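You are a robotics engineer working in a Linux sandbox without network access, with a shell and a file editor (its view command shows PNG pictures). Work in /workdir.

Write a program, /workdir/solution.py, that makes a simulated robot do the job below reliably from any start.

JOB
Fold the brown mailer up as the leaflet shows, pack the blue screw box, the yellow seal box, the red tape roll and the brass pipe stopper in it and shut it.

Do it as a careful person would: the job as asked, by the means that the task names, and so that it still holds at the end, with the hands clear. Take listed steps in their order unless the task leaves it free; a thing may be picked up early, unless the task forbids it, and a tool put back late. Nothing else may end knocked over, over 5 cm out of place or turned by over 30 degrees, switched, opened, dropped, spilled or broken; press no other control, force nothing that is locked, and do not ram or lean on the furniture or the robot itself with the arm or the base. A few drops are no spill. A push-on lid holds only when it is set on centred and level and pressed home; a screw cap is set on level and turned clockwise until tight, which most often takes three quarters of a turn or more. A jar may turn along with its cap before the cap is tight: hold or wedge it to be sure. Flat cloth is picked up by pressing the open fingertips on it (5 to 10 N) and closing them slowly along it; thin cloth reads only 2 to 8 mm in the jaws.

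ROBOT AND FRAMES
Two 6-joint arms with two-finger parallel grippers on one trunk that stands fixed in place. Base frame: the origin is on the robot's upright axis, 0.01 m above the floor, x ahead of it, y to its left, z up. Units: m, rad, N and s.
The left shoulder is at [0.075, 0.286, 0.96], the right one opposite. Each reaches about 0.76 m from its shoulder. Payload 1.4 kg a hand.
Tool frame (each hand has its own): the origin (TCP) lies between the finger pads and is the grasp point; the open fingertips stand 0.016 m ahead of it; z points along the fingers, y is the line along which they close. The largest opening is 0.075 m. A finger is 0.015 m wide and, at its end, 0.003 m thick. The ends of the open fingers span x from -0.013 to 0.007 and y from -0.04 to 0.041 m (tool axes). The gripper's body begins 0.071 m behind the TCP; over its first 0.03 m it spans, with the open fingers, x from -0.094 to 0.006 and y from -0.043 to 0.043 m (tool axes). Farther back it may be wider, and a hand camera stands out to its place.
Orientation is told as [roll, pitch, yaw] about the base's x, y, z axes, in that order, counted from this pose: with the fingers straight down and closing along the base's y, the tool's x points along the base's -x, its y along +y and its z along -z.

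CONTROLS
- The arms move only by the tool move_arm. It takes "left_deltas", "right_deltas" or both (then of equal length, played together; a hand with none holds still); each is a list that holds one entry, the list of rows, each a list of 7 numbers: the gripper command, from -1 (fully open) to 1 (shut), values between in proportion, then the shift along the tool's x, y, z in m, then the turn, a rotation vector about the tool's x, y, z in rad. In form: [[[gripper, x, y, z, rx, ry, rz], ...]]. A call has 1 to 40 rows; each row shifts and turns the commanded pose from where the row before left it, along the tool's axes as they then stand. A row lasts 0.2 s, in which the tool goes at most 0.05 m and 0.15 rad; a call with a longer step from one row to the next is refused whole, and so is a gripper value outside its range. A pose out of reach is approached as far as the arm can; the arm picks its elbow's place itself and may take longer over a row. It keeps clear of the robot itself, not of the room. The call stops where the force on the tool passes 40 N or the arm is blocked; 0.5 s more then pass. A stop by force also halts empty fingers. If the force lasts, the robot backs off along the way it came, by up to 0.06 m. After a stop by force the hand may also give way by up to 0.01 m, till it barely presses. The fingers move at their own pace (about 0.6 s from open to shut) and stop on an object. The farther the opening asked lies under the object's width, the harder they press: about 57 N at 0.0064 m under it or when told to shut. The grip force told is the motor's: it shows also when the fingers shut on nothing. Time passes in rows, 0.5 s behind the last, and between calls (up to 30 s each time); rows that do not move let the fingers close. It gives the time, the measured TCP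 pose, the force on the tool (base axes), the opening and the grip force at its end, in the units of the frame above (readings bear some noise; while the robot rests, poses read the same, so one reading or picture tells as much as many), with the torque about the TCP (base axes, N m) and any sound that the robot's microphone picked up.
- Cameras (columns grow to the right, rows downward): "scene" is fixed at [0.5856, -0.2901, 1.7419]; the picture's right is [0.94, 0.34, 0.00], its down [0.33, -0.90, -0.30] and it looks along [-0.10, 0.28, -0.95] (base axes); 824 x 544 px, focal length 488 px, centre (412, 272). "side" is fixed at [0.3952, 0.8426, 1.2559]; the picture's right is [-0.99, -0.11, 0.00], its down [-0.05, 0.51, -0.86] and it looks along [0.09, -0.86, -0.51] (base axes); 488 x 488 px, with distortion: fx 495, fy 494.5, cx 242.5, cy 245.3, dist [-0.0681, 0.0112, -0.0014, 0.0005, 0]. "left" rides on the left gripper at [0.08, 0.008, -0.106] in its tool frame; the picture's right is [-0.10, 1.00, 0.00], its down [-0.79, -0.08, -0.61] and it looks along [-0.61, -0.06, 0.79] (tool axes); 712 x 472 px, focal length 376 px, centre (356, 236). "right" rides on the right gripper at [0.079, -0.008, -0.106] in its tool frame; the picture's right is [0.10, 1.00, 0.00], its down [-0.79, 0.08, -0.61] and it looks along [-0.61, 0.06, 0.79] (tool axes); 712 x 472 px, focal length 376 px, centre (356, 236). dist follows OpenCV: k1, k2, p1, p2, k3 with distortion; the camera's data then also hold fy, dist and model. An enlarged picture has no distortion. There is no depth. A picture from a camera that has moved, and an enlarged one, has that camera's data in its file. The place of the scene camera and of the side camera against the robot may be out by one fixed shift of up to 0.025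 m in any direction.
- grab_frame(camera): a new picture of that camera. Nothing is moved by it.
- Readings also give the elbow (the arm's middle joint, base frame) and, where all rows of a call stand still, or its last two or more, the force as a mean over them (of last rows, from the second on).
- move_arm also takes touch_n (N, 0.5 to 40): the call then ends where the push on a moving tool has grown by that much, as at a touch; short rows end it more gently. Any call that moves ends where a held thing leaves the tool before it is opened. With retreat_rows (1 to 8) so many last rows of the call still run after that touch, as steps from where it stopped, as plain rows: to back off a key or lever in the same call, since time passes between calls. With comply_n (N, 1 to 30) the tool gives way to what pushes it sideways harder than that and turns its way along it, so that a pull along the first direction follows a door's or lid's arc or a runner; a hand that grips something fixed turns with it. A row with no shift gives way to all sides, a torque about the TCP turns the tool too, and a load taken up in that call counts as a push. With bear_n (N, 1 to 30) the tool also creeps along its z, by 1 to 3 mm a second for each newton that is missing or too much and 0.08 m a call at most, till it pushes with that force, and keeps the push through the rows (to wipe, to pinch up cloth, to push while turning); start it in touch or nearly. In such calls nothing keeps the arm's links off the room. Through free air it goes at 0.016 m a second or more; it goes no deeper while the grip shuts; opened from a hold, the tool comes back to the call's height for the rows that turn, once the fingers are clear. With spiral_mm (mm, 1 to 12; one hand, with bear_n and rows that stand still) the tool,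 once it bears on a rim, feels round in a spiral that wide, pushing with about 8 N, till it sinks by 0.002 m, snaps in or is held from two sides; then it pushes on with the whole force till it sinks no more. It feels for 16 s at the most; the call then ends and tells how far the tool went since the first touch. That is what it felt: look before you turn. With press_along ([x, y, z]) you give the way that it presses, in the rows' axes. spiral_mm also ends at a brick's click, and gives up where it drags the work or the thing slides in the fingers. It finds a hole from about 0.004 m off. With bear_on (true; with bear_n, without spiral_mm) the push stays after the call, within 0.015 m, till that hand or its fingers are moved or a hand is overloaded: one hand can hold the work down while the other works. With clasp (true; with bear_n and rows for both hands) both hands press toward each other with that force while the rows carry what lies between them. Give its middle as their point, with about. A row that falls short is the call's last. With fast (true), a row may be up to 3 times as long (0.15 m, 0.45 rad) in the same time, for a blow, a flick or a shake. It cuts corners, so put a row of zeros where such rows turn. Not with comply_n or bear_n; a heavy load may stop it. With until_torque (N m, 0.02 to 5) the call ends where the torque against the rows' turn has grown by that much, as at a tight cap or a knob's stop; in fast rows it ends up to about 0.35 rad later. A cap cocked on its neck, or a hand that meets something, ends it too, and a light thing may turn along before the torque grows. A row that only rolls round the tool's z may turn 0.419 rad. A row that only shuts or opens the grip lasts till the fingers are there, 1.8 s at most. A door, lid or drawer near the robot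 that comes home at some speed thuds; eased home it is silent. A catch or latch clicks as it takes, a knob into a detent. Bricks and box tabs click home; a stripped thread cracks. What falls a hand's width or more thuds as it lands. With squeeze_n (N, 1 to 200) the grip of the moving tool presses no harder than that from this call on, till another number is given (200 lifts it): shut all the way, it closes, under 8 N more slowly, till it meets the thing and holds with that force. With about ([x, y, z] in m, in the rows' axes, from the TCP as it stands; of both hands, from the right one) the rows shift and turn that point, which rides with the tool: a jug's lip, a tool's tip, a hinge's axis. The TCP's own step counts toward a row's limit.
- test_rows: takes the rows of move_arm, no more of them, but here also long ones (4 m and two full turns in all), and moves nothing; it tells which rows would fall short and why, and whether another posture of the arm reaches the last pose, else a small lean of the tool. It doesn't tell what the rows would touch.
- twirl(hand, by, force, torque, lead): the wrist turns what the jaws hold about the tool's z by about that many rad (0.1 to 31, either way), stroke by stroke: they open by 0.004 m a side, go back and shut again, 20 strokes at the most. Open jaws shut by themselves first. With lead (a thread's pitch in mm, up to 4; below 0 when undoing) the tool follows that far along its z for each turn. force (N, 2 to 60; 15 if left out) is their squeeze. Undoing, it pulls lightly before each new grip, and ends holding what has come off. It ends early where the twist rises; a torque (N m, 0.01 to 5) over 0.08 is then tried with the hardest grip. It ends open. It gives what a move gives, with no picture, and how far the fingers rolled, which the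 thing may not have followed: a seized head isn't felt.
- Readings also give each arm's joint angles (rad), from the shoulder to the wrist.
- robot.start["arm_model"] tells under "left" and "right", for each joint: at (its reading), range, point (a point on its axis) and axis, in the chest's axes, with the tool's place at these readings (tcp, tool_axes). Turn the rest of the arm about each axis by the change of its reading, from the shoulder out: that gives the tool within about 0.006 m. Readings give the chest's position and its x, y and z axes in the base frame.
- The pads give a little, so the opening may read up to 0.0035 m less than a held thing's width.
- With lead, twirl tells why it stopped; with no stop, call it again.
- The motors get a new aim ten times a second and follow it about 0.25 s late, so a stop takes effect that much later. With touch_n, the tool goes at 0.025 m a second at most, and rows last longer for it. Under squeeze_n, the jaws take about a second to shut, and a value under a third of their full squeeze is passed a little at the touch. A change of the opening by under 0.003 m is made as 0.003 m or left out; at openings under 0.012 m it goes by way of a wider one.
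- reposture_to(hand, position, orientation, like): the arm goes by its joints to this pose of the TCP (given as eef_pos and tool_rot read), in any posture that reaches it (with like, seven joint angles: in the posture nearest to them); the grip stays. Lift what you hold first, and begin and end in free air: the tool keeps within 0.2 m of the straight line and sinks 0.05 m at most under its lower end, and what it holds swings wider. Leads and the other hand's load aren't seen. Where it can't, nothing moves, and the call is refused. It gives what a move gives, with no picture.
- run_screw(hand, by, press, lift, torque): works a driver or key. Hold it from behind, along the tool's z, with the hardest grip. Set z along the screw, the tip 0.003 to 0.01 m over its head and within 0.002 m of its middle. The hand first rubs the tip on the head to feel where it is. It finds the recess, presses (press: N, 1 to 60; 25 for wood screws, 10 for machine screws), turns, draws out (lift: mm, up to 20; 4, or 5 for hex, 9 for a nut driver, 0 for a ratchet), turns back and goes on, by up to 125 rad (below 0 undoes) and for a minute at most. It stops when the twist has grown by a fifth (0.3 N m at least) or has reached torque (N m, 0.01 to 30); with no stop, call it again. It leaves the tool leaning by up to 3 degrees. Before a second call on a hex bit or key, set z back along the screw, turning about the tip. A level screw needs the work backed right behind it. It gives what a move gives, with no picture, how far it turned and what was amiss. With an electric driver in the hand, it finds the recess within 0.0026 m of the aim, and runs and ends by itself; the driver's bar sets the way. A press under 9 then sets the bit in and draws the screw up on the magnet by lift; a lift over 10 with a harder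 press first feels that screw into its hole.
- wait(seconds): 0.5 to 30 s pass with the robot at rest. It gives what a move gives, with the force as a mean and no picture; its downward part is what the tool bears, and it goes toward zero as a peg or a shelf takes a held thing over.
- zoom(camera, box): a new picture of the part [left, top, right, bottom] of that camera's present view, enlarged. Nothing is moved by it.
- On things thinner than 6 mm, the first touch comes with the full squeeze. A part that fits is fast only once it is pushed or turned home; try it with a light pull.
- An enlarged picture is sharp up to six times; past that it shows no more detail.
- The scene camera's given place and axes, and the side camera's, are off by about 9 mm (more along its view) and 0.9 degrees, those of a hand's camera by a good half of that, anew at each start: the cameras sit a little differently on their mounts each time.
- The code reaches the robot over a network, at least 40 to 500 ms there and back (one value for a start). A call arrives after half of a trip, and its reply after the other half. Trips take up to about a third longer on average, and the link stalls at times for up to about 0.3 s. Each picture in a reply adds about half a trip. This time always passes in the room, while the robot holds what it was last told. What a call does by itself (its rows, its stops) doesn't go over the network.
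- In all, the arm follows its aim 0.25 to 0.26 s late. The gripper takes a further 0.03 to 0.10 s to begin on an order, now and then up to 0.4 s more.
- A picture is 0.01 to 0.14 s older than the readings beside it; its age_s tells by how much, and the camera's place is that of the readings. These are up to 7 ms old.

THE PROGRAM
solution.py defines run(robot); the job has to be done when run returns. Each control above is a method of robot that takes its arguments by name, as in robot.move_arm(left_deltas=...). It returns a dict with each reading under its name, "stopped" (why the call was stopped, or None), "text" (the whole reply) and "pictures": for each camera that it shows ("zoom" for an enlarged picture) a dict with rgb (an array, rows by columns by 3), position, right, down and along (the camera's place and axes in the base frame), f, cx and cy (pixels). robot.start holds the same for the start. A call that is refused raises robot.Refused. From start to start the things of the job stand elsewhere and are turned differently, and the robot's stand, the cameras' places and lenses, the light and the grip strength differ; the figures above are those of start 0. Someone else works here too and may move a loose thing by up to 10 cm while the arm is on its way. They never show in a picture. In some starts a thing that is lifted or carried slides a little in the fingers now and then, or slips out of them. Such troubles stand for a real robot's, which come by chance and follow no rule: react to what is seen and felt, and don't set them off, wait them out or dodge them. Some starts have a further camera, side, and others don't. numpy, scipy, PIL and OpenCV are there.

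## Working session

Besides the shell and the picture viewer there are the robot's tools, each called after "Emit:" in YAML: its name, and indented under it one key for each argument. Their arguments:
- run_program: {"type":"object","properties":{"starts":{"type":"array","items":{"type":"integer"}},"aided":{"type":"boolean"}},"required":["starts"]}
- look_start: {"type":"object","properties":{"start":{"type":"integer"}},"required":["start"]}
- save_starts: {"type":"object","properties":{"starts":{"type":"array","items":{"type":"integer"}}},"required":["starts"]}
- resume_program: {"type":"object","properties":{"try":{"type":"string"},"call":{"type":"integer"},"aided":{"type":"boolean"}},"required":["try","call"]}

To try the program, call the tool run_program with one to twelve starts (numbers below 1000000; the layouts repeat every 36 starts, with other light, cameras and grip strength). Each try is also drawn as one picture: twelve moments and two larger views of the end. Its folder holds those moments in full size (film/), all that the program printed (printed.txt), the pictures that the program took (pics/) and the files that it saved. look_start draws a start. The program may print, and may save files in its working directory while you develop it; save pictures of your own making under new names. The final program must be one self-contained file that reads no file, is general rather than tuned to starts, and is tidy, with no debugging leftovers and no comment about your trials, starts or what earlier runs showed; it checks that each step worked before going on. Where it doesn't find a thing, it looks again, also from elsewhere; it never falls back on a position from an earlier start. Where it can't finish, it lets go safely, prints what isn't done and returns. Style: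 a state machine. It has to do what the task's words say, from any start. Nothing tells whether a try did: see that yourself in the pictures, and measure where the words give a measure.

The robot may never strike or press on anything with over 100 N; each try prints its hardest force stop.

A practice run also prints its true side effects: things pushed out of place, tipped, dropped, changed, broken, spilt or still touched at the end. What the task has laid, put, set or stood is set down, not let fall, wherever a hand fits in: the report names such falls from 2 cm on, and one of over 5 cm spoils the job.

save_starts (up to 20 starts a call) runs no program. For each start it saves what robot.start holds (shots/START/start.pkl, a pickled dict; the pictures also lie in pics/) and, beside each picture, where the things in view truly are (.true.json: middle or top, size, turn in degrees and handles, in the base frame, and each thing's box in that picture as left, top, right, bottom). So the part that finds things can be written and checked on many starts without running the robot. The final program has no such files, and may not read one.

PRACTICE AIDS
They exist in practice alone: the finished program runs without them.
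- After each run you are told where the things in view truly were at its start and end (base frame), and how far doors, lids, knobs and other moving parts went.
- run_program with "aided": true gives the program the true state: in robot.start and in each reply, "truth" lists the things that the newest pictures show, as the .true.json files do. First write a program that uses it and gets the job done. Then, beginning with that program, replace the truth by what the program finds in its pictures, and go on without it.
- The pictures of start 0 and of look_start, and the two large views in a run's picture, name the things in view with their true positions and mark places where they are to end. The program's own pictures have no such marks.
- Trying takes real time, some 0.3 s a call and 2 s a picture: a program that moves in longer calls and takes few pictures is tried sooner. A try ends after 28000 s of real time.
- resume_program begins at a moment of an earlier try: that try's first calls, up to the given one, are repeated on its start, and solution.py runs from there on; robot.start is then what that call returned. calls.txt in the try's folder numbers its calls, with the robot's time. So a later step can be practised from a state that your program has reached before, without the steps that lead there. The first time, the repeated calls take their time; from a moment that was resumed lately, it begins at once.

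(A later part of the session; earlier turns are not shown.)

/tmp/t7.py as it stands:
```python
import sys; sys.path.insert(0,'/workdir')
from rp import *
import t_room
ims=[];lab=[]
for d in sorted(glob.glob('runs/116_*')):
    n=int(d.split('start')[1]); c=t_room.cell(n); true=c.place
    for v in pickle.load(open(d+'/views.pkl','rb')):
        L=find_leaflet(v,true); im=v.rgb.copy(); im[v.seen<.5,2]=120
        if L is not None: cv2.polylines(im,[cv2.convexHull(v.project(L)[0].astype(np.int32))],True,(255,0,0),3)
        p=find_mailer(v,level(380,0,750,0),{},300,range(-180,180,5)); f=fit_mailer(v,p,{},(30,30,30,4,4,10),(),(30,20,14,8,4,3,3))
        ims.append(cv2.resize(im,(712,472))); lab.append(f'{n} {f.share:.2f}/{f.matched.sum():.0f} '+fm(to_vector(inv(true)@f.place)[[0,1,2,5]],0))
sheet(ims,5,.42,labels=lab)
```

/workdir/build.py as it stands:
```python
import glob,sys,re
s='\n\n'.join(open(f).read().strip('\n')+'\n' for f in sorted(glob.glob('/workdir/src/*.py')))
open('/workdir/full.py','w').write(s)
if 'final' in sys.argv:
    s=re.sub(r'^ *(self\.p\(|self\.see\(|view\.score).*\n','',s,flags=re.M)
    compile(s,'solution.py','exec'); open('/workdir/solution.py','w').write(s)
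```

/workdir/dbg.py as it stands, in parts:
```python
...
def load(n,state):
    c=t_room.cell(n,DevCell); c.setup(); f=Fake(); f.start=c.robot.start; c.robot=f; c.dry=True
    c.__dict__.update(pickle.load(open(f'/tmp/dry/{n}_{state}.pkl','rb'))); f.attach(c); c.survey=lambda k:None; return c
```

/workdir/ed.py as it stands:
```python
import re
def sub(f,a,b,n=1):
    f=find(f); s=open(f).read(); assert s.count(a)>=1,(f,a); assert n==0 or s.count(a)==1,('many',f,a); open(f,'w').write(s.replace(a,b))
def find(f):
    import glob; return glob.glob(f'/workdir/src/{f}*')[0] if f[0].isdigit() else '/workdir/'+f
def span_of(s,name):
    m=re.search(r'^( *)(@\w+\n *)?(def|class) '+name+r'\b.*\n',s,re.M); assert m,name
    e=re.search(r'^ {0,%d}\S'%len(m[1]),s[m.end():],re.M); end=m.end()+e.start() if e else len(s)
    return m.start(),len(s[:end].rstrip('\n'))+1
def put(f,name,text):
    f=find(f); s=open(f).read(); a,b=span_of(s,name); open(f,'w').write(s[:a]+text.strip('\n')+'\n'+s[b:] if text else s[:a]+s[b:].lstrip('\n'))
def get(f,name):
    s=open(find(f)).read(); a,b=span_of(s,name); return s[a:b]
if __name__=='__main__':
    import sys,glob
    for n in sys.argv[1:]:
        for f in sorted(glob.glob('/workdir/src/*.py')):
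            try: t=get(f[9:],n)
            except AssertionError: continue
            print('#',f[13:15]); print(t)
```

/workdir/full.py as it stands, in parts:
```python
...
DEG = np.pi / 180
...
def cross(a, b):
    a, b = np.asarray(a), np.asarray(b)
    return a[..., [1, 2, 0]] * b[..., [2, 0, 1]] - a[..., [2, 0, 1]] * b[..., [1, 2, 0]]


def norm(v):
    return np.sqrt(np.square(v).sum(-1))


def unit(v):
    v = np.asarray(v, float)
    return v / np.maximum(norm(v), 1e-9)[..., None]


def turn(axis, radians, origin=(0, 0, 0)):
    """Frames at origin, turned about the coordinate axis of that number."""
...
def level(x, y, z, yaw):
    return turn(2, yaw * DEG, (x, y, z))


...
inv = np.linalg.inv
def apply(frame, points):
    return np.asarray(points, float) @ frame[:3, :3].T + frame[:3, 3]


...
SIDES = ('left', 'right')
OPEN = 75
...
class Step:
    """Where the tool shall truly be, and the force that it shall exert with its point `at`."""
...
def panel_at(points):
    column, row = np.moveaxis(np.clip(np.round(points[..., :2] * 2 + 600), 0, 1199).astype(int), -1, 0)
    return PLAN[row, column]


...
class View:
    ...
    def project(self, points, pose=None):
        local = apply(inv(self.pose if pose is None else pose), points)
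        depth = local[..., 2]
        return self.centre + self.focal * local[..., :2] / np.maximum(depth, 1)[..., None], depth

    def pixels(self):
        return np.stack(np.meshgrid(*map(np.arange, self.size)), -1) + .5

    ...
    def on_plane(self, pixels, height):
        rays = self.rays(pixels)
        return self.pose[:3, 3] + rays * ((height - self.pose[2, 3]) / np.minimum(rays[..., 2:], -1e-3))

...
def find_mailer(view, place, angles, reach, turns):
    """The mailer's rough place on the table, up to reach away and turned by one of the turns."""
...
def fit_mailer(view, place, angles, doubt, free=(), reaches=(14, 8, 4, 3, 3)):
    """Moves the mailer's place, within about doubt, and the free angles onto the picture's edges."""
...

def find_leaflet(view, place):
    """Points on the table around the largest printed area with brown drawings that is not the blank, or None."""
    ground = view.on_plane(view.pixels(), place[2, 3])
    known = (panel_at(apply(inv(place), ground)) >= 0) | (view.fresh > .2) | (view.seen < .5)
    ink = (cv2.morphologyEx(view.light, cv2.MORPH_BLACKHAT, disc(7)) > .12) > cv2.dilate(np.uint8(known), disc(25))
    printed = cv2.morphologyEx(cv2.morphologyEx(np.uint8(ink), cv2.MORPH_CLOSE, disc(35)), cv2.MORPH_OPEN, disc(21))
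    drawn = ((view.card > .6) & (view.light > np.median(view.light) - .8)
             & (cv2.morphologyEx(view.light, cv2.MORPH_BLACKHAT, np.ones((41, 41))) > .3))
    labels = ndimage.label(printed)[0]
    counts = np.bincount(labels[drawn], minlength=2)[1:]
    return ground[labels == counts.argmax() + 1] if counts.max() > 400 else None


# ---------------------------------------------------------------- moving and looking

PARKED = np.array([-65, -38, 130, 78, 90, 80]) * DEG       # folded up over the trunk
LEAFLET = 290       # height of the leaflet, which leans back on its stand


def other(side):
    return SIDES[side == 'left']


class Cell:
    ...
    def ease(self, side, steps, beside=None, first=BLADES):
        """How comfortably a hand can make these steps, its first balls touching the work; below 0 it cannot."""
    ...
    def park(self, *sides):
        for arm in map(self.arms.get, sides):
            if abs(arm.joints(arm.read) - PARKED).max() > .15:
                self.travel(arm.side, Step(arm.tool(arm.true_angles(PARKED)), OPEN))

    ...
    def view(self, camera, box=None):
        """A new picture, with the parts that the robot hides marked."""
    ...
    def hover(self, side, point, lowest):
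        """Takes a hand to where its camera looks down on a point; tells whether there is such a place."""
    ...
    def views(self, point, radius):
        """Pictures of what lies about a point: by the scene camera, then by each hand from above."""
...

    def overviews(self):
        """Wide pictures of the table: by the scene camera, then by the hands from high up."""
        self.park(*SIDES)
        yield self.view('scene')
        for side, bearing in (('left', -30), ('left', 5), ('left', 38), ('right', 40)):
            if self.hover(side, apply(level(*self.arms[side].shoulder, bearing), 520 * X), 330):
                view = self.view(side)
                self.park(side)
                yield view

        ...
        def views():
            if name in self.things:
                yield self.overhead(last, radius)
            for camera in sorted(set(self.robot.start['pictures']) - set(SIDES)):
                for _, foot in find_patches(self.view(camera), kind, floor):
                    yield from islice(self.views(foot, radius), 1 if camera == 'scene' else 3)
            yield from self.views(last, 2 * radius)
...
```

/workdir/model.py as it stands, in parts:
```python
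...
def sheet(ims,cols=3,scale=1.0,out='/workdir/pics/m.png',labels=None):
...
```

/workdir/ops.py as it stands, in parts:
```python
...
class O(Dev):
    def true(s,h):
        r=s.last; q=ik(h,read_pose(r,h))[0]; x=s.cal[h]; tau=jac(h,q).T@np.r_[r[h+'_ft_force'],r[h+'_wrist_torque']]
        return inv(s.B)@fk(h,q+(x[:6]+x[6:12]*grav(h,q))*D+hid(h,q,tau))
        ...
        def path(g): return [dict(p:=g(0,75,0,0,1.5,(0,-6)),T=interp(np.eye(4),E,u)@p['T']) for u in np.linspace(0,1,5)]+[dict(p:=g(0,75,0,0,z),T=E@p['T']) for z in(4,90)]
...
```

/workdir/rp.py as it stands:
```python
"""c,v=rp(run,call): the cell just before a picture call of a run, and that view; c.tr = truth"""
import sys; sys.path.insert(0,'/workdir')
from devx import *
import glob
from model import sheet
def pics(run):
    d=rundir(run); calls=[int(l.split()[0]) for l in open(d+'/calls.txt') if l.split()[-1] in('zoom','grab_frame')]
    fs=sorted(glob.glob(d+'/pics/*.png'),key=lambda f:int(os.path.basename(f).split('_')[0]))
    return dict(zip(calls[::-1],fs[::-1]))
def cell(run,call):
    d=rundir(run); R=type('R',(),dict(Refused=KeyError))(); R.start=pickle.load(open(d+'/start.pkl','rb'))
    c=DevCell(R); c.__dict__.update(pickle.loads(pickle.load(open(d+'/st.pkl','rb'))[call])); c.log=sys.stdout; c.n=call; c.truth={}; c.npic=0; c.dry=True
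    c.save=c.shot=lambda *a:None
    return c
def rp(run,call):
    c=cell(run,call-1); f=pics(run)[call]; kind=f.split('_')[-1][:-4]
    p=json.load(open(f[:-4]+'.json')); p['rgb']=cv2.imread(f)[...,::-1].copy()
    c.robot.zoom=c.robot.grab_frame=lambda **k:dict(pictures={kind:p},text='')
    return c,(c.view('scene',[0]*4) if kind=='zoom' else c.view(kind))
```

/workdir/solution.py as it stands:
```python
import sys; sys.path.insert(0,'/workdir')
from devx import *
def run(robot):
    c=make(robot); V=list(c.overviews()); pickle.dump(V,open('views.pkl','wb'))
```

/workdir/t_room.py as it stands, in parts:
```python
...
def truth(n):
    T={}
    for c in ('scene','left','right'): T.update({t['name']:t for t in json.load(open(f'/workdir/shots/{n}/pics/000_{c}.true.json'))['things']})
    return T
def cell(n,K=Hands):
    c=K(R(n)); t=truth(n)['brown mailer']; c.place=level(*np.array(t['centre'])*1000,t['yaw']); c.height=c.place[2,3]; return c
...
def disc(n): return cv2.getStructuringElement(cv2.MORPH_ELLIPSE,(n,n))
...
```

```bash
cd /workdir && cat src/20_arm.py && cat t_room.py | head -40
```

```text
# ---------------------------------------------------------------- arms

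SIDES = ('left', 'right')
OPEN = 75
TIP = np.array([0, 0, 17.2])
PALM = np.array([7, 0, -66.])
SERVO = np.array([250, 300, 200, 12.8, 12.8, 10.2])         # N m / rad
STRAIN = .31        # rad; a joint that gives way much farther counts as blocked
STIFFNESS = 3.5     # N / mm of a hand that presses straight down
FLEX = np.array([.04, .04, .04, .35, .45, .4]) * DEG        # behind the motors, per N m
HOME = np.array([0, 14, 92, 74, 90, 0]) * DEG               # here the tool's place reads about true
PLAY = np.array([.1, .1, .15, .2, .2, .2]) * DEG
MASSES = [(1, 1.47, (0, 0, 130)), (2, .98, (120, 0, 55)), (3, .47, (60, 0, 50)),
          (4, .4, (35, 0, 0)), (5, .75, (5, 0, 75))]
TRUNK = [((-200, -432, 790), (166, 432, 882)), ((-140, -40, 0), (5, 40, 2000))]
FINGER = np.array([(1, 1, 12, 3), (3, 3, -4, 4), (-17, 3, -4, 4), (0, 6, -22, 6), (-33, 6, -22, 6),
                   (-2, 8, -40, 8), (-25, 8, -40, 8), (-49, 8, -40, 8), (-5, 11, -58, 11),
                   (-45, 11, -58, 11), (-85, 11, -62, 11), (-3, 13, -76, 12), (-45, 13, -76, 12),
                   (-87, 13, -76, 12)], float)
ENDS, BLADES = 3, 17      # so many of an arm's balls, the first ones, cover its load and fingertips, and its blades
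CAMERA = 53             # the number of the ball that covers its camera


@dataclass
class Step:
    """Where the tool shall truly be, and the force that it shall exert with its point `at`."""
    pose: np.ndarray
    width: float
    force: np.ndarray = field(default_factory=lambda: np.zeros(3))
    at: np.ndarray = field(default_factory=lambda: TIP)
    angles: dict = field(default_factory=dict)      # the folds that have changed by this step
    place: np.ndarray = None                        # where the mailer has been drawn to by then

    def moved(self, by):
        return replace(self, pose=by @ self.pose)

    def back(self, distance, width):
        return replace(self, pose=self.pose @ shift(z=-distance), width=width, force=np.zeros(3))

    def folding(self, angles):
        return replace(self, angles=angles)


def rod(a, b, radius, count):
    return np.c_[np.linspace(a, b, count), np.full(count, radius)]


WRIST = np.r_[rod((-44, 0, -105), (-44, 0, -170), 30, 4), rod((0, 0, -125), (60, 0, -125), 8, 4), [(89, 0, -118, 24)]]
LIMBS = [(3, rod((74, 0, 45), (74, 0, 85), 32, 3)), (3, rod((0, 0, 0), (40, 0, 50), 38, 3)),
         (2, rod((10, 0, 60), (215, 0, 60), 35, 7)), (1, rod((0, 0, 90), (0, 0, 264), 42, 5))]


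def hand_balls(width, load=0):
    half = np.r_[FINGER + [0, width / 2, 0, 0], [(x, y, -76, 12) for x in (-3, -30, -60, -87) for y in (10, 32)]]
    return np.r_[[(0, 0, 6, load)], np.stack([half, half * [1, -1, 1, 1]], 1).reshape(-1, 4), WRIST]


def carried(frames, point):
    return (frames[..., :3, :3] @ np.asarray(point, float)[..., None])[..., 0] + frames[..., :3, 3]


class Arm:
    """Kinematics, give and calibration of one arm; all of it works on stacks of poses too."""

    def __init__(self, side, start):
        self.side = side
        self.sign = 1 if side == 'left' else -1
        self.shoulder = np.array([60, 300 * self.sign, 960.])
        self.low, self.high = np.delete(start['arm_model'][side]['range'], 2, 0).T
        self.offset, self.flex, self.tip = np.zeros(6), FLEX, TIP
        self.drift = np.zeros(3)        # by which the tool stands beside where the joints put it
        self.note(start)
        self.mount = inv(self.read) @ camera_pose(start['pictures'][side])
        self.drawn_mount = self.mount.copy()
        self.order, self.opening, self.squeeze = self.read, self.width, 200
        self.load = 0       # radius of the thing that the hand carries

    def note(self, reply):
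        def reading(name):
            return np.array(reply[f'{self.side}_{name}'])
        self.read = shift(*reading('eef_pos') * 1000)
        self.read[:3, :3] = Rotation.from_euler('xyz', reading('tool_rot')).as_matrix() * [-1, 1, -1]
        self.force, self.torque = reading('ft_force'), reading('wrist_torque')
        self.width = float(reading('width')) * 1000

    def links(self, q):
        s, q = self.sign, np.moveaxis(q, -1, 0)
        out = [turn(2, -s * q[0], self.shoulder)]
        for step in (turn(1, q[1], (20, 0, 0)), turn(1, q[2] - np.pi / 2, (0, 0, 264)),
                     turn(1, q[3], (245, 0, 60)), turn(2, s * (q[4] - np.pi / 2), (74, 0, 0)),
                     turn(1, np.pi / 2) @ turn(2, -s * q[5]), shift(44, 0, 166.3)):
            out.append(out[-1] @ step)
        return out

    def tool(self, q):
        return self.links(q)[-1]

    def joints(self, pose):
        s, x, z = self.sign, pose[..., :3, 0], pose[..., :3, 2]
        wrist = pose[..., :3, 3] - 44 * x - 166.3 * z - self.shoulder
        outward = unit(wrist * [1, 1, 0])
        across = cross(Z, outward)
        lean = np.clip(dot(z, across), -1, 1)
        link = unit(z - lean[..., None] * across)
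        under = cross(across, link)
        far, high = dot(wrist - 74 * link, outward) - 20, (wrist - 74 * link)[..., 2]
        upper, fore = 264, np.hypot(245, 60)
        bend = np.arccos(np.clip((far ** 2 + high ** 2 - upper ** 2 - fore ** 2) / (2 * upper * fore), -1, 1))
        second = np.arctan2(far, high) - np.arctan2(fore * np.sin(bend), upper + fore * np.cos(bend))
        third = bend + np.arctan2(60, 245)
        return np.stack([-s * np.arctan2(outward[..., 1], outward[..., 0]), second, third,
                         np.arctan2(-link[..., 2], dot(link, outward)) - second - third + np.pi / 2,
                         np.pi / 2 + s * np.arcsin(lean),
                         -s * np.arctan2(dot(cross(under, x), z), dot(under, x))], -1)

    def leeway(self, q):
        """How far, in rad, the joints are from their stops and the elbow from being stretched."""
        return np.minimum(np.minimum(q - self.low, self.high - q).min(-1), (q[..., 2] - .5) / 2)

    def torques(self, links, point, force, torque=(0, 0, 0)):
        s = self.sign
        lines = [(2, -s), (1, 1), (1, 1), (1, 1), (2, s), (2, -s)]
        return np.stack([k * dot(link[..., :3, i], cross(point - link[..., :3, 3], force) / 1000 + torque)
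                         for link, (i, k) in zip(links, lines)], -1)

    def sag(self, q, load=0.):
        """What the joints truly stand at beyond their readings."""
        links = self.links(q)
        for k, mass, centre in MASSES:
            load = load + self.torques(links, carried(links[k], centre), -9.81 * mass * Z) * (np.arange(6) <= k)
        return self.offset + self.flex * load + PLAY * np.tanh(load / .2)

    def drifted(self, pose, q, sign):
        """The joint angles for a pose with the drift added or taken off; less of it is left as the elbow stretches."""
        share = np.minimum(1, 45 * np.sin(q[..., 2:3] / 2 - .12) / max(norm(self.drift), 1))
        return self.joints(turn(0, np.zeros(q.shape[:-1]), sign * share * self.drift) @ pose)

    def undrifted(self, pose):
        return self.drifted(pose, self.drifted(pose, self.joints(pose), -1), -1)

    def true_angles(self, q, load=0.):
        return self.drifted(self.tool(q + self.sag(q, load)), q, 1)

    def pose(self, loaded=True):
        """The tool's true pose by the last readings."""
        q = self.joints(self.read)
        load = self.torques(self.links(q), self.read[:3, 3], self.force, self.torque)
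        return self.tool(self.true_angles(q, load * loaded))

    def aim(self, steps):
        """For each step the true joint angles, and those that have to be ordered for it."""
        poses = np.array([step.pose for step in steps])
        q = self.joints(poses)
        load = self.torques(self.links(q), carried(poses, [step.at for step in steps]),
                            -np.array([step.force for step in steps]))
        load /= np.maximum(1, abs(load / SERVO).max(-1, keepdims=True) / STRAIN)
        return q, self.undrifted(poses) - self.sag(q, load) - load / SERVO

    def balls(self, q, width):
        """Centres and radii of balls that cover the arm, from the fingertips up."""
        parts, links = [(6, hand_balls(width, self.load)), *LIMBS], self.links(q)
        return (np.concatenate([carried(links[k][..., None, :, :], part[:, :3]) for k, part in parts], -2),
                np.concatenate([part[:, 3] for _, part in parts]))
import sys,pickle,json,lib
from full import *
from model import sheet
class R:
    def __init__(s,n): s.start=pickle.load(open(f'/workdir/shots/{n}/start.pkl','rb'))
    def grab_frame(s,camera): return s.start
def truth(n):
    T={}
    for c in ('scene','left','right'): T.update({t['name']:t for t in json.load(open(f'/workdir/shots/{n}/pics/000_{c}.true.json'))['things']})
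    return T
def cell(n,K=Hands):
    c=K(R(n)); t=truth(n)['brown mailer']; c.place=level(*np.array(t['centre'])*1000,t['yaw']); c.height=c.place[2,3]; return c
def largest(mask):
    labels,n=ndimage.label(mask); return labels==np.bincount(labels.ravel(),minlength=2)[1:].argmax()+1
def disc(n): return cv2.getStructuringElement(cv2.MORPH_ELLIPSE,(n,n))
def leaflet(v,place):
    grid=np.stack(np.meshgrid(*map(np.arange,v.size)),-1)+.5
    ground=v.on_plane(grid,place[2,3])
    own=(panel_at(apply(inv(place),ground))>=0)|(v.fresh>.2)|(v.seen<.5)
    ink=cv2.morphologyEx(v.light,cv2.MORPH_BLACKHAT,disc(7))>.12
    brown=(v.card>.6)&(cv2.morphologyEx(v.light,cv2.MORPH_BLACKHAT,np.ones((41,41)))>.3)
    free=~cv2.dilate(own.astype(np.uint8),disc(25)).astype(bool)
    m=cv2.morphologyEx((ink&free).astype(np.uint8),cv2.MORPH_CLOSE,disc(35))
    m=cv2.morphologyEx(m,cv2.MORPH_OPEN,disc(21))
    labels,n=ndimage.label(m)
    sc=np.bincount(labels.ravel(),(brown&(v.light>np.median(v.light)-.8)).ravel(),minlength=2)[1:]
    return m,labels==sc.argmax()+1,np.sort(sc)[::-1][:2]
if __name__=='__main__':
    ims=[];S=eval(sys.argv[1])
    for s in S:
        c=cell(s); v=c.view('scene'); a,b,sc=leaflet(v,c.place); im=v.rgb.copy(); print(s,sc,end=' ')
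        im[a>0,2]=200; cv2.polylines(im,[cv2.convexHull(np.argwhere(b)[:,::-1].astype(np.int32))],True,(255,0,0),3)
        g=largest((v.fresh>.25)&(v.light>2.7)); cv2.polylines(im,[cv2.convexHull(np.argwhere(g)[:,::-1].astype(np.int32))],True,(255,255,0),3)
        ims.append(im)
    sheet(ims,6,.3,labels=list(S))
```

```bash
cd /workdir && python3 build.py && cat > /tmp/t8.py <<'E'
import sys; sys.path.insert(0,'/workdir')
from full import *
import t_room
c=t_room.cell(112); c.place=level(380,0,750,0)
print(np.round(c.arms['left'].low/DEG),np.round(c.arms['left'].high/DEG))
for side,b in (('left',-30),('left',5),('left',38),('right',40)):
  sh=c.arms[side].shoulder
  for h in (200,230,260,290):
    out=[]
    for r in (220,250,290,330,370,420):
      x,y,_=apply(level(*sh,b),r*X)
      st=Step(level(x,y,750+h,b)@turn(1,np.pi),OPEN)
      out.append(c.ease(side,[st],first=0))
    print(side,b,h,np.round(out,2))
E
python3 /tmp/t8.py; python3 - <<'E'
import sys; sys.path.insert(0,'/workdir')
import t_room, numpy as np
for n in range(0,36,3):
    T=t_room.truth(n); m=T['brown mailer']; 
    l=[k for k in T if 'leaf' in k]; g=[k for k in T if 'tray' in k]
    print(n,np.round(m['centre'][:2],2),round(m['yaw']),[(np.round(T[k].get('centre',T[k].get('top'))[:2],2),round(T[k]['yaw'])) for k in l+g])
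E
```

```text
[-148.  -88.    2.  -88.    2. -118.] [173. 118. 175.  88. 178. 118.]
left -30 200 [ 0.32  0.33  0.31  0.26  0.17 -0.02]
left -30 230 [ 0.22  0.22  0.19  0.14  0.05 -1.25]
left -30 260 [ 0.1   0.1   0.07  0.01 -1.1  -1.37]
left -30 290 [-0.02 -0.03 -1.06 -1.13 -1.29 -1.42]
left 5 200 [ 0.32  0.33  0.31  0.26  0.17 -0.02]
left 5 230 [ 0.22  0.22  0.19  0.14  0.05 -1.25]
left 5 260 [ 0.1   0.1   0.07  0.01 -1.1  -1.37]
left 5 290 [-0.02 -0.03 -1.06 -1.13 -1.29 -1.42]
left 38 200 [ 0.32  0.33  0.31  0.26  0.17 -0.02]
left 38 230 [ 0.22  0.22  0.19  0.14  0.05 -1.25]
left 38 260 [ 0.1   0.1   0.07  0.01 -1.1  -1.37]
left 38 290 [-0.02 -0.03 -1.06 -1.13 -1.29 -1.42]
right 40 200 [ 0.32  0.33  0.31  0.26  0.17 -0.02]
right 40 230 [ 0.22  0.22  0.19  0.14  0.05 -1.25]
right 40 260 [ 0.1   0.1   0.07  0.01 -1.1  -1.37]
right 40 290 [-0.02 -0.03 -1.06 -1.13 -1.29 -1.42]
0 [0.39 0.09] -18 []
3 [0.3  0.18] -25 []
6 [0.32 0.15] -45 []
9 [0.34 0.12] -38 []
12 [0.33 0.05] -19 []
15 [0.36 0.04] -73 []
18 [0.33 0.16] -57 []
21 [0.39 0.07] -29 []
24 [0.33 0.25] -66 []
27 [ 0.44 -0.1 ] -70 []
30 [0.32 0.12] -70 []
33 [0.36 0.04] -67 []
```

```bash
cd /workdir && python3 - <<'E'
from ed import *
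sub('50',"520 * X), 330):","400 * X), 240):")
E
cat solution.py; python3 build.py
```

```text
import sys; sys.path.insert(0,'/workdir')
from devx import *
def run(robot):
    c=make(robot); V=list(c.overviews()); pickle.dump(V,open('views.pkl','wb'))
```

Emit:
run_program:
  starts: [112,230,217,229]
  aided: true

```text
start 112: the program ran to its end; ended at 56 s after 15 calls; force stops 0; side effects: none; picture: runs/122_start112/film.png
truly, at the start (base frame, m): brown mailer middle [0.328, 0.239, 0.749], turned -35.0 degrees; blue screw box middle [0.665, 0.049, 0.759], turned -95.0 degrees; brown mailer inside top [0.33, 0.242, 0.75], turned -35.0 degrees; yellow seal box middle [0.731, 0.101, 0.759], turned -95.0 degrees; red tape roll middle [0.611, 0.122, 0.759], turned -99.0 degrees; brass pipe stopper middle [0.592, 0.05, 0.761], turned -99.0 degrees; brown mailer back wall middle [0.38, 0.311, 0.749], turned to -0.0 degrees (shut 90.0, open 0.0); brown mailer lid middle [0.43, 0.383, 0.749], turned to -0.0 degrees (shut 90.0, open 0.0); brown mailer left back ear middle [0.285, 0.377, 0.749], turned to 0.0 degrees (shut 90.0, open 0.0); brown mailer right back ear middle [0.473, 0.244, 0.749], turned to 0.0 degrees (shut 90.0, open 0.0); brown mailer left lid wing middle [0.344, 0.444, 0.749], turned to 0.0 degrees (shut 90.0, open 0.0); brown mailer left outer wall middle [0.225, 0.311, 0.749], turned to -0.0 degrees (shut 90.0, open 0.0); brown mailer right lid wing middle [0.517, 0.321, 0.749], turned to 0.0 degrees (shut 90.0, open 0.0); brown mailer right outer wall middle [0.431, 0.166, 0.749], turned to -0.0 degrees (shut 90.0, open 0.0); brown mailer front wall middle [0.277, 0.166, 0.749], turned to 0.0 degrees (shut 90.0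, open 0.0); brown mailer left wall top middle [0.196, 0.332, 0.749], turned to 0.0 degrees (shut 90.0, open 0.0)
truly, at the end (base frame, m): brown mailer middle [0.328, 0.239, 0.749], turned -35.0 degrees; blue screw box middle [0.665, 0.049, 0.759], turned -95.0 degrees; brown mailer inside top [0.33, 0.242, 0.75], turned -35.0 degrees; yellow seal box middle [0.731, 0.101, 0.759], turned -95.0 degrees; red tape roll middle [0.611, 0.122, 0.759], turned -99.0 degrees; brass pipe stopper middle [0.592, 0.05, 0.761], turned -99.0 degrees; brown mailer left inner wall middle [0.167, 0.353, 0.749], turned to 0.0 degrees (shut 90.0, open 0.0); brown mailer left wall top middle [0.196, 0.332, 0.749], turned to 0.0 degrees (shut 90.0, open 0.0); brown mailer left outer wall middle [0.225, 0.311, 0.749], turned to -0.0 degrees (shut 90.0, open 0.0); brown mailer left back ear middle [0.285, 0.377, 0.749], turned to 0.0 degrees (shut 90.0, open 0.0); brown mailer left front ear middle [0.184, 0.234, 0.749], turned to -0.0 degrees (shut 90.0, open 0.0); brown mailer left lid wing middle [0.344, 0.444, 0.749], turned to 0.0 degrees (shut 90.0, open 0.0); brown mailer back wall middle [0.38, 0.311, 0.749], turned to -0.0 degrees (shut 90.0, open 0.0); brown mailer front wall middle [0.277, 0.166, 0.749], turned to 0.0 degrees (shut 90.0, open 0.0); brown mailer lid middle [0.43, 0.383, 0.749], turned to -0.0 degrees (shut 90.0, open 0.0); brown mailer tuck flap middle [0.479, 0.451, 0.749], turned to -0.0 degrees (shut 90.0, open 0.0)
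truly, parts that move: brown mailer back wall turns from 90 (shut) to 0 (open) degrees: -0 at the start, -0 to -0 on the way, -0 at the end; brown mailer lid turns from 90 (shut) to 0 (open) degrees: -0 at the start, -0 to -0 on the way, -0 at the end; brown mailer left back ear turns from 90 (shut) to 0 (open) degrees: 0 at the start, 0 to 0 on the way, 0 at the end; brown mailer right back ear turns from 90 (shut) to 0 (open) degrees: 0 at the start, 0 to 0 on the way, 0 at the end; brown mailer left lid wing turns from 90 (shut) to 0 (open) degrees: 0 at the start, 0 to 0 on the way, 0 at the end; brown mailer left outer wall turns from 90 (shut) to 0 (open) degrees: -0 at the start, -0 to -0 on the way, -0 at the end; brown mailer right lid wing turns from 90 (shut) to 0 (open) degrees: 0 at the start, 0 to 0 on the way, 0 at the end; brown mailer right outer wall turns from 90 (shut) to 0 (open) degrees: -0 at the start, -0 to -0 on the way, -0 at the end

start 230: the program ran to its end; ended at 60 s after 15 calls; force stops 0; side effects: none; picture: runs/122_start230/film.png
truly, at the start (base frame, m): brown mailer middle [0.319, 0.146, 0.751], turned -68.0 degrees; blue screw box middle [0.603, -0.211, 0.762], turned -155.0 degrees; brown mailer inside top [0.322, 0.147, 0.753], turned -68.0 degrees; yellow seal box middle [0.682, -0.241, 0.762], turned -155.0 degrees; red tape roll middle [0.639, -0.127, 0.762], turned -159.0 degrees; brass pipe stopper middle [0.567, -0.146, 0.764], turned -159.0 degrees; brown mailer front wall middle [0.237, 0.112, 0.751], turned to 0.0 degrees (shut 90.0, open 0.0); brown mailer right front ear middle [0.282, 0.006, 0.751], turned to -0.0 degrees (shut 90.0, open 0.0); brown mailer right inner wall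 middle [0.394, -0.036, 0.751], turned to 0.0 degrees (shut 90.0, open 0.0); brown mailer right outer wall middle [0.367, 0.029, 0.751], turned to -0.0 degrees (shut 90.0, open 0.0); brown mailer left front ear middle [0.194, 0.219, 0.751], turned to -0.0 degrees (shut 90.0, open 0.0); brown mailer right wall top middle [0.381, -0.004, 0.751], turned to 0.0 degrees (shut 90.0, open 0.0); brown mailer back wall middle [0.401, 0.18, 0.751], turned to -0.0 degrees (shut 90.0, open 0.0); brown mailer left outer wall middle [0.271, 0.262, 0.751], turned to -0.0 degrees (shut 90.0, open 0.0); brown mailer right back ear middle [0.444, 0.073, 0.751], turned to 0.0 degrees (shut 90.0, open 0.0); brown mailer left wall top middle [0.257, 0.295, 0.751], turned to 0.0 degrees (shut 90.0, open 0.0)
truly, at the end (base frame, m): brown mailer middle [0.319, 0.146, 0.751], turned -68.0 degrees; blue screw box middle [0.603, -0.211, 0.762], turned -155.0 degrees; brown mailer inside top [0.322, 0.147, 0.753], turned -68.0 degrees; yellow seal box middle [0.682, -0.241, 0.762], turned -155.0 degrees; red tape roll middle [0.639, -0.127, 0.762], turned -159.0 degrees; brass pipe stopper middle [0.567, -0.146, 0.764], turned -159.0 degrees; brown mailer left inner wall middle [0.244, 0.328, 0.751], turned to 0.0 degrees (shut 90.0, open 0.0); brown mailer left wall top middle [0.257, 0.295, 0.751], turned to 0.0 degrees (shut 90.0, open 0.0); brown mailer left outer wall middle [0.271, 0.262, 0.751], turned to -0.0 degrees (shut 90.0, open 0.0); brown mailer left front ear middle [0.194, 0.219, 0.751], turned to -0.0 degrees (shut 90.0, open 0.0); brown mailer left back ear middle [0.356, 0.286, 0.751], turned to 0.0 degrees (shut 90.0, open 0.0); brown mailer left lid wing middle [0.442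, 0.311, 0.751], turned to 0.0 degrees (shut 90.0, open 0.0); brown mailer front wall middle [0.237, 0.112, 0.751], turned to 0.0 degrees (shut 90.0, open 0.0); brown mailer back wall middle [0.401, 0.18, 0.751], turned to -0.0 degrees (shut 90.0, open 0.0); brown mailer lid middle [0.482, 0.213, 0.751], turned to -0.0 degrees (shut 90.0, open 0.0)
truly, parts that move: brown mailer front wall turns from 90 (shut) to 0 (open) degrees: 0 at the start, 0 to 0 on the way, 0 at the end; brown mailer right front ear turns from 90 (shut) to 0 (open) degrees: -0 at the start, -0 to -0 on the way, -0 at the end; brown mailer right inner wall turns from 90 (shut) to 0 (open) degrees: 0 at the start, 0 to 0 on the way, 0 at the end; brown mailer right outer wall turns from 90 (shut) to 0 (open) degrees: -0 at the start, -0 to -0 on the way, -0 at the end; brown mailer left front ear turns from 90 (shut) to 0 (open) degrees: -0 at the start, -0 to -0 on the way, -0 at the end; brown mailer right wall top turns from 90 (shut) to 0 (open) degrees: 0 at the start, 0 to 0 on the way, 0 at the end; brown mailer back wall turns from 90 (shut) to 0 (open) degrees: -0 at the start, -0 to -0 on the way, -0 at the end; brown mailer left outer wall turns from 90 (shut) to 0 (open) degrees: -0 at the start, -0 to -0 on the way, -0 at the end

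start 217: the program ran to its end; ended at 56 s after 15 calls; force stops 0; side effects: none; picture: runs/122_start217/film.png
truly, at the start (base frame, m): brown mailer middle [0.246, 0.128, 0.749], turned -75.0 degrees; blue screw box middle [0.552, -0.145, 0.76], turned 165.0 degrees; brown mailer inside top [0.249, 0.129, 0.751], turned -75.0 degrees; yellow seal box middle [0.592, -0.22, 0.76], turned 165.0 degrees; red tape roll middle [0.634, -0.105, 0.76], turned 161.0 degrees; brass pipe stopper middle [0.567, -0.073, 0.762], turned 161.0 degrees; brown mailer back wall middle [0.332, 0.152, 0.749], turned to -0.0 degrees (shut 90.0, open 0.0); brown mailer right back ear middle [0.361, 0.041, 0.749], turned to 0.0 degrees (shut 90.0, open 0.0); brown mailer lid middle [0.416, 0.175, 0.749], turned to -0.0 degrees (shut 90.0, open 0.0); brown mailer right outer wall middle [0.279, 0.007, 0.749], turned to -0.0 degrees (shut 90.0, open 0.0); brown mailer right lid wing middle [0.444, 0.073, 0.749], turned to 0.0 degrees (shut 90.0, open 0.0); brown mailer right wall top middle [0.289, -0.028, 0.749], turned to 0.0 degrees (shut 90.0, open 0.0); brown mailer left back ear middle [0.299, 0.262, 0.749], turned to 0.0 degrees (shut 90.0, open 0.0); brown mailer front wall middle [0.16, 0.104, 0.749], turned to 0.0 degrees (shut 90.0, open 0.0); brown mailer left outer wall middle [0.212, 0.25, 0.749], turned to -0.0 degrees (shut 90.0, open 0.0); brown mailer right front ear middle [0.192, -0.006, 0.749], turned to -0.0 degrees (shut 90.0, open 0.0)
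truly, at the end (base frame, m): brown mailer middle [0.246, 0.128, 0.749], turned -75.0 degrees; blue screw box middle [0.552, -0.145, 0.76], turned 165.0 degrees; brown mailer inside top [0.249, 0.129, 0.751], turned -75.0 degrees; yellow seal box middle [0.592, -0.22, 0.76], turned 165.0 degrees; red tape roll middle [0.634, -0.105, 0.76], turned 161.0 degrees; brass pipe stopper middle [0.567, -0.073, 0.762], turned 161.0 degrees; brown mailer left inner wall middle [0.193, 0.318, 0.749], turned to 0.0 degrees (shut 90.0, open 0.0); brown mailer left wall top middle [0.202, 0.284, 0.749], turned to 0.0 degrees (shut 90.0, open 0.0); brown mailer left outer wall middle [0.212, 0.25, 0.749], turned to -0.0 degrees (shut 90.0, open 0.0); brown mailer left back ear middle [0.299, 0.262, 0.749], turned to 0.0 degrees (shut 90.0, open 0.0); brown mailer left lid wing middle [0.387, 0.277, 0.749], turned to 0.0 degrees (shut 90.0, open 0.0); brown mailer front wall middle [0.16, 0.104, 0.749], turned to 0.0 degrees (shut 90.0, open 0.0); brown mailer back wall middle [0.332, 0.152, 0.749], turned to -0.0 degrees (shut 90.0, open 0.0); brown mailer lid middle [0.416, 0.175, 0.749], turned to -0.0 degrees (shut 90.0, open 0.0); brown mailer right inner wall middle [0.298, -0.062, 0.749], turned to 0.0 degrees (shut 90.0, open 0.0)
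truly, parts that move: brown mailer back wall turns from 90 (shut) to 0 (open) degrees: -0 at the start, -0 to -0 on the way, -0 at the end; brown mailer right back ear turns from 90 (shut) to 0 (open) degrees: 0 at the start, 0 to 0 on the way, 0 at the end; brown mailer lid turns from 90 (shut) to 0 (open) degrees: -0 at the start, -0 to -0 on the way, -0 at the end; brown mailer right outer wall turns from 90 (shut) to 0 (open) degrees: -0 at the start, -0 to -0 on the way, -0 at the end; brown mailer right lid wing turns from 90 (shut) to 0 (open) degrees: 0 at the start, 0 to 0 on the way, 0 at the end; brown mailer right wall top turns from 90 (shut) to 0 (open) degrees: 0 at the start, 0 to 0 on the way, 0 at the end; brown mailer left back ear turns from 90 (shut) to 0 (open) degrees: 0 at the start, 0 to 0 on the way, 0 at the end; brown mailer front wall turns from 90 (shut) to 0 (open) degrees: 0 at the start, 0 to 0 on the way, 0 at the end

start 229: the program ran to its end; ended at 55 s after 15 calls; force stops 0; side effects: none; picture: runs/122_start229/film.png
truly, at the start (base frame, m): brown mailer middle [0.274, 0.173, 0.753], turned -40.0 degrees; blue screw box middle [0.659, -0.024, 0.764], turned 66.0 degrees; brown mailer inside top [0.276, 0.176, 0.755], turned -40.0 degrees; yellow seal box middle [0.579, -0.052, 0.764], turned 66.0 degrees; red tape roll middle [0.685, -0.112, 0.764], turned 62.0 degrees; brass pipe stopper middle [0.728, -0.05, 0.766], turned 62.0 degrees; brown mailer right outer wall middle [0.371, 0.092, 0.753], turned to -0.0 degrees (shut 90.0, open 0.0); brown mailer right front ear middle [0.306, 0.032, 0.753], turned to -0.0 degrees (shut 90.0, open 0.0); brown mailer front wall middle [0.217,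 0.105, 0.753], turned to 0.0 degrees (shut 90.0, open 0.0); brown mailer right wall top middle [0.398, 0.069, 0.753], turned to 0.0 degrees (shut 90.0, open 0.0); brown mailer right back ear middle [0.418, 0.167, 0.753], turned to 0.0 degrees (shut 90.0, open 0.0); brown mailer back wall middle [0.331, 0.242, 0.753], turned to -0.0 degrees (shut 90.0, open 0.0); brown mailer right inner wall middle [0.425, 0.047, 0.753], turned to 0.0 degrees (shut 90.0, open 0.0); brown mailer left outer wall middle [0.177, 0.254, 0.753], turned to -0.0 degrees (shut 90.0, open 0.0); brown mailer left front ear middle [0.129, 0.179, 0.753], turned to -0.0 degrees (shut 90.0, open 0.0); brown mailer right lid wing middle [0.468, 0.241, 0.753], turned to 0.0 degrees (shut 90.0, open 0.0)
truly, at the end (base frame, m): brown mailer middle [0.274, 0.173, 0.753], turned -40.0 degrees; blue screw box middle [0.659, -0.024, 0.764], turned 66.0 degrees; brown mailer inside top [0.276, 0.176, 0.755], turned -40.0 degrees; yellow seal box middle [0.579, -0.052, 0.764], turned 66.0 degrees; red tape roll middle [0.685, -0.112, 0.764], turned 62.0 degrees; brass pipe stopper middle [0.728, -0.05, 0.766], turned 62.0 degrees; brown mailer left inner wall middle [0.122, 0.299, 0.753], turned to 0.0 degrees (shut 90.0, open 0.0); brown mailer left back ear middle [0.241, 0.314, 0.753], turned to 0.0 degrees (shut 90.0, open 0.0); brown mailer left wall top middle [0.149, 0.277, 0.753], turned to 0.0 degrees (shut 90.0, open 0.0); brown mailer left lid wing middle [0.305, 0.377, 0.753], turned to 0.0 degrees (shut 90.0, open 0.0); brown mailer left outer wall middle [0.177, 0.254, 0.753], turned to -0.0 degrees (shut 90.0, open 0.0); brown mailer left front ear middle [0.129, 0.179, 0.753], turned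 to -0.0 degrees (shut 90.0, open 0.0); brown mailer back wall middle [0.331, 0.242, 0.753], turned to -0.0 degrees (shut 90.0, open 0.0); brown mailer lid middle [0.387, 0.309, 0.753], turned to -0.0 degrees (shut 90.0, open 0.0); brown mailer tuck flap middle [0.44, 0.373, 0.753], turned to -0.0 degrees (shut 90.0, open 0.0); brown mailer front wall middle [0.217, 0.105, 0.753], turned to 0.0 degrees (shut 90.0, open 0.0)
truly, parts that move: brown mailer right outer wall turns from 90 (shut) to 0 (open) degrees: -0 at the start, -0 to -0 on the way, -0 at the end; brown mailer right front ear turns from 90 (shut) to 0 (open) degrees: -0 at the start, -0 to -0 on the way, -0 at the end; brown mailer front wall turns from 90 (shut) to 0 (open) degrees: 0 at the start, 0 to 0 on the way, 0 at the end; brown mailer right wall top turns from 90 (shut) to 0 (open) degrees: 0 at the start, 0 to 0 on the way, 0 at the end; brown mailer right back ear turns from 90 (shut) to 0 (open) degrees: 0 at the start, 0 to 0 on the way, 0 at the end; brown mailer back wall turns from 90 (shut) to 0 (open) degrees: -0 at the start, -0 to -0 on the way, -0 at the end; brown mailer right inner wall turns from 90 (shut) to 0 (open) degrees: 0 at the start, 0 to 0 on the way, 0 at the end; brown mailer left outer wall turns from 90 (shut) to 0 (open) degrees: -0 at the start, -0 to -0 on the way, -0 at the end
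```

```bash
cd /workdir && sed -i 's/116_/122_/' /tmp/t7.py && time python3 /tmp/t7.py
```

```text
real	0m13.460s
user	0m13.248s
sys	0m0.292s
```

View /workdir/pics/m.png

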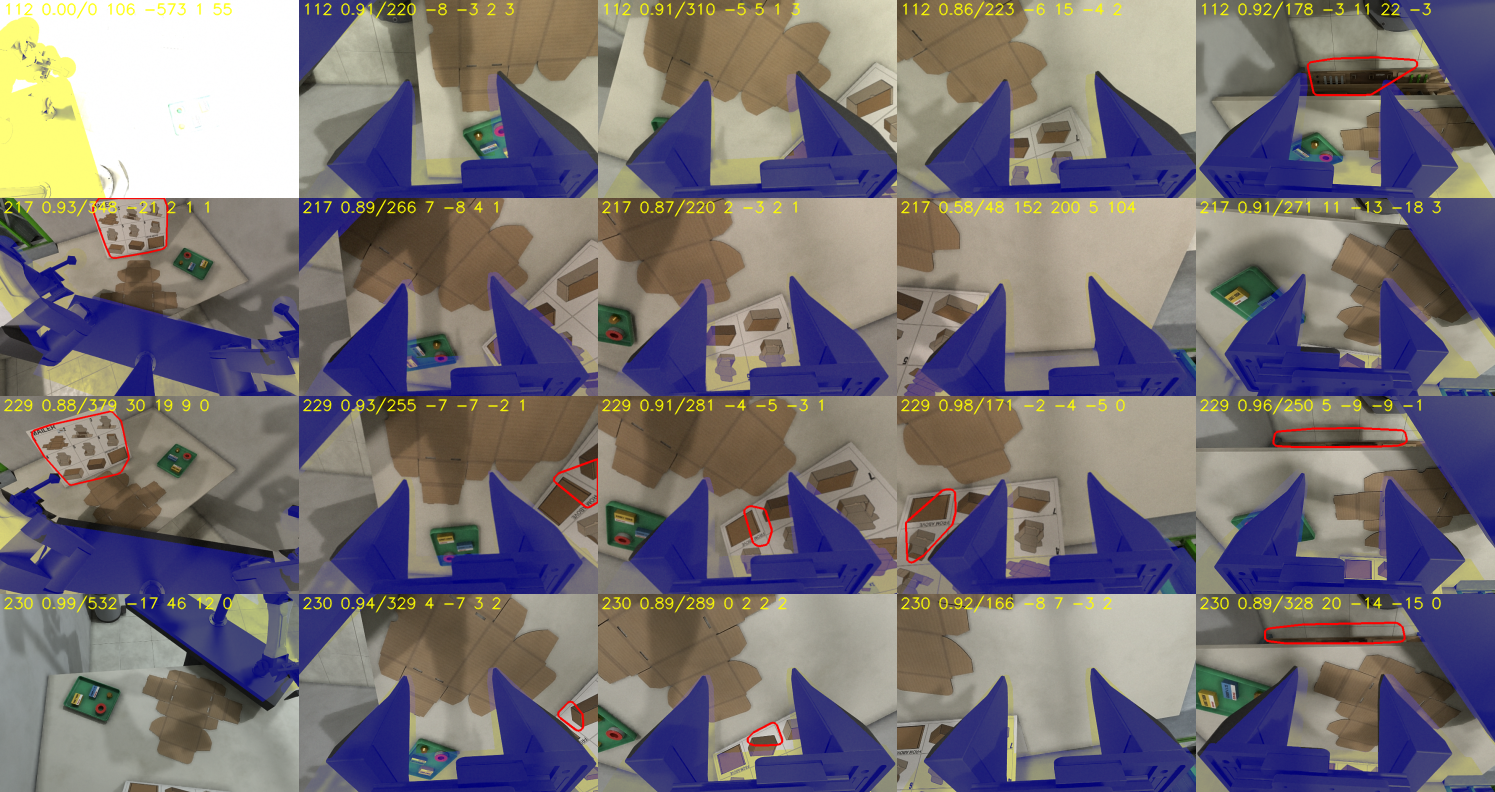

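```bash
cd /workdir && python3 ed.py fence outside && python3 - <<'E'
from ed import *
put('40','find_leaflet','''def find_leaflet(view, place):
    """Points on the table around the largest printed area with brown drawings that is not the blank, if there is one."""
    ground = view.on_plane(view.pixels(), place[2, 3])
    known = (panel_at(apply(inv(place), ground)) >= 0) | (view.fresh > .2) | (view.seen < .5)
    ink = (cv2.morphologyEx(view.light, cv2.MORPH_BLACKHAT, disc(7)) > .12) > cv2.dilate(np.uint8(known), disc(25))
    printed = cv2.morphologyEx(cv2.morphologyEx(np.uint8(ink), cv2.MORPH_CLOSE, disc(35)), cv2.MORPH_OPEN, disc(21))
    drawn = ((view.card > .6) & (view.light > np.median(view.light) - .8)
             & (cv2.morphologyEx(view.light, cv2.MORPH_BLACKHAT, np.ones((41, 41))) > .3))
    labels = ndimage.label(printed)[0]
    counts = np.bincount(labels[drawn], minlength=2)[1:]
    return ground[(labels == counts.argmax() + 1) & (counts.max() > 400)]


def find_drawings(view, place):
    """Points on the table under, and a margin before, the brown patches that a hand's camera shows beyond the blank."""
    ground = view.on_plane(view.pixels(), place[2, 3])
    away = ground - place[:3, 3]
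    known = (panel_at(apply(inv(place), ground)) >= 0) | (view.fresh > .2) | (view.seen < .5)
    brown = ((view.card > .7) & (view.light > np.median(view.light) - .8)) > cv2.dilate(np.uint8(known), disc(25))
    found = (cv2.morphologyEx(np.uint8(brown), cv2.MORPH_OPEN, disc(13)) > 0) & (away[..., 0] > -50) & (norm(away) < 650)
    return np.r_[ground[found], ground[found] - 70 * unit(away[found])]
''')
E
python3 build.py; cat > /tmp/t9.py <<'E'
import sys; sys.path.insert(0,'/workdir')
from rp import *
import t_room
ims=[];lab=[]
for d in sorted(glob.glob('runs/122_*')):
    n=int(d.split('start')[1]); c=t_room.cell(n); true=c.place
    V=pickle.load(open(d+'/views.pkl','rb')); P=[]
    for v in V[1:]:
        p=find_mailer(v,true,{},45,range(-12,13,2)); f=fit_mailer(v,p,{},(30,30,30,4,4,10),(),(30,20,14,8,4,3,3))
        if f.share>.8: v.pose=true@inv(f.place)@v.pose
        P.append(find_drawings(v,true))
    A=np.concatenate(P)
    for v,p in zip(V,[A]+P):
        im=v.rgb.copy(); im[v.seen<.5,2]=120
        if len(A): cv2.polylines(im,[cv2.convexHull(v.project(A)[0].astype(np.int32))],True,(255,0,0),3)
        if v is not V[0]:
            px=v.project(p[:len(p)//2])[0].astype(int); im[px[:,1].clip(0,471),px[:,0].clip(0,711)]=(0,255,0)
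        ims.append(cv2.resize(im,(712,472))); lab.append(f'{n} {len(p)}')
sheet(ims,5,.42,labels=lab)
E
python3 /tmp/t9.py
```

```text
# 10
def fence(points):
    """The half planes that bound the convex hull of these points in x and y."""
    return ConvexHull(points[:, :2], qhull_options='QJ').equations

# 10
def outside(planes, points):
    return (points[..., :2] @ planes[:, :2].T + planes[:, 2]).max(-1)
```

View /workdir/pics/m.png

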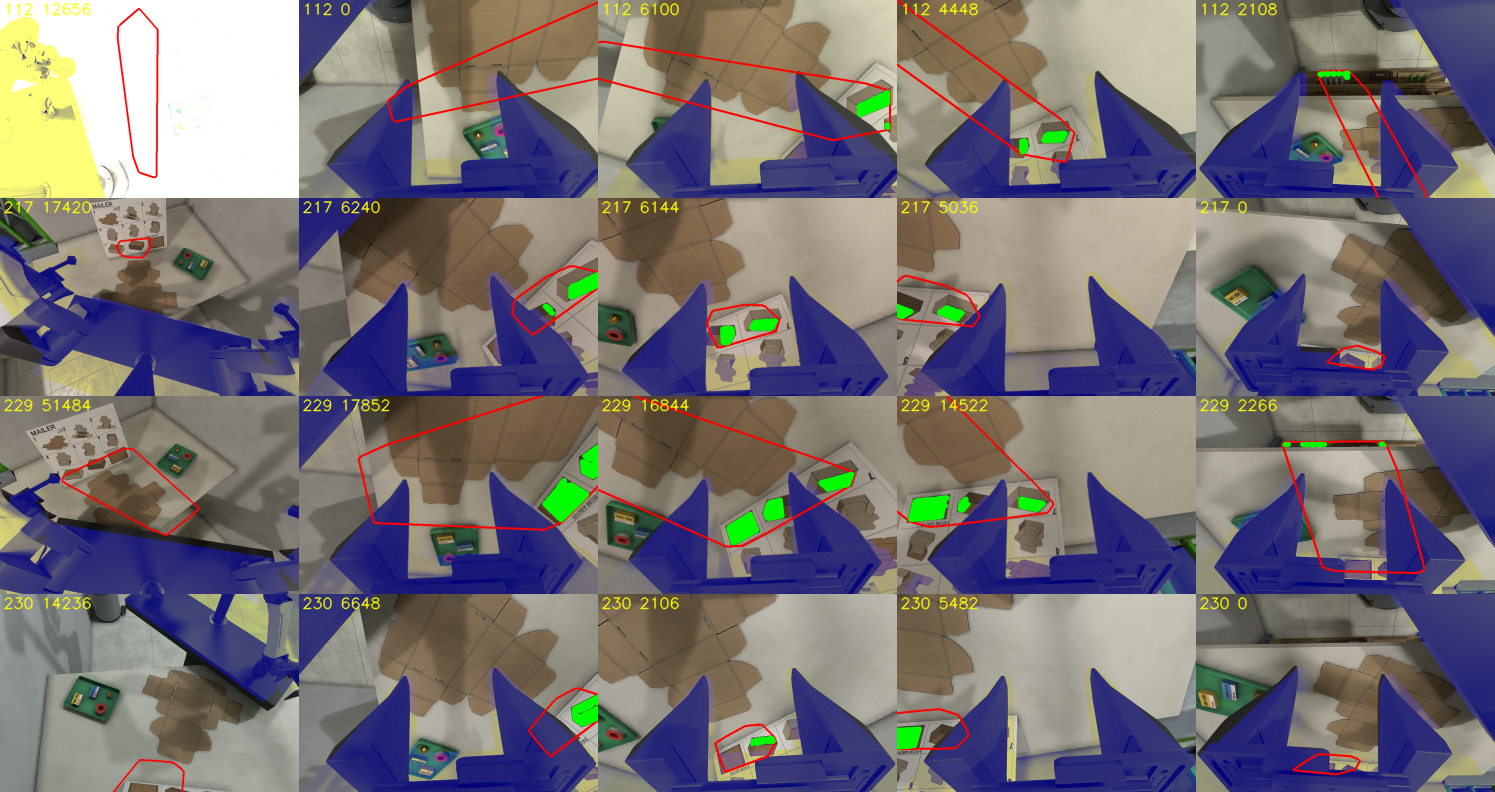

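```bash
cd /workdir && python3 - <<'E'
from ed import *
put('40','find_drawings','''def find_drawings(view, place):
    """Points on the table under and around the brown patches that a hand's camera shows beyond the blank's lid."""
    ground = view.on_plane(view.pixels(), place[2, 3])
    local = apply(inv(place), ground)
    brown = ((view.card * view.seen > .5) & (view.light > np.median(view.light) - 1) & (local[..., 1] > 150)
             & (norm(local) < 600)) > cv2.dilate(np.uint8((panel_at(local) >= 0) | (view.fresh > .2)), disc(51))
    found = ground[cv2.morphologyEx(np.uint8(brown), cv2.MORPH_OPEN, disc(13)) > 0]
    away = unit(found - place[:3, 3])
    return np.concatenate([found - near * away + beside * cross(Z, away) for near, beside in product((0, 50), (-40, 40))])
''')
put('50','overviews','''    def overviews(self):
        """Wide pictures of the table by the left hand, for what the scene camera does not show."""
        self.park(*SIDES)
        for bearing in (-15, 12, -45, 40):
            if self.hover('left', apply(level(*self.arms['left'].shoulder, bearing), 400 * X), 240):
                yield self.view('left')
''')
E
python3 build.py; sed -i 's/for v in V\[1:\]:/for v in V[1:4]:/; s/sheet(ims,5,.42/sheet(ims,4,.36/' /tmp/t9.py; python3 /tmp/t9.py
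```

```text
(no output)
```

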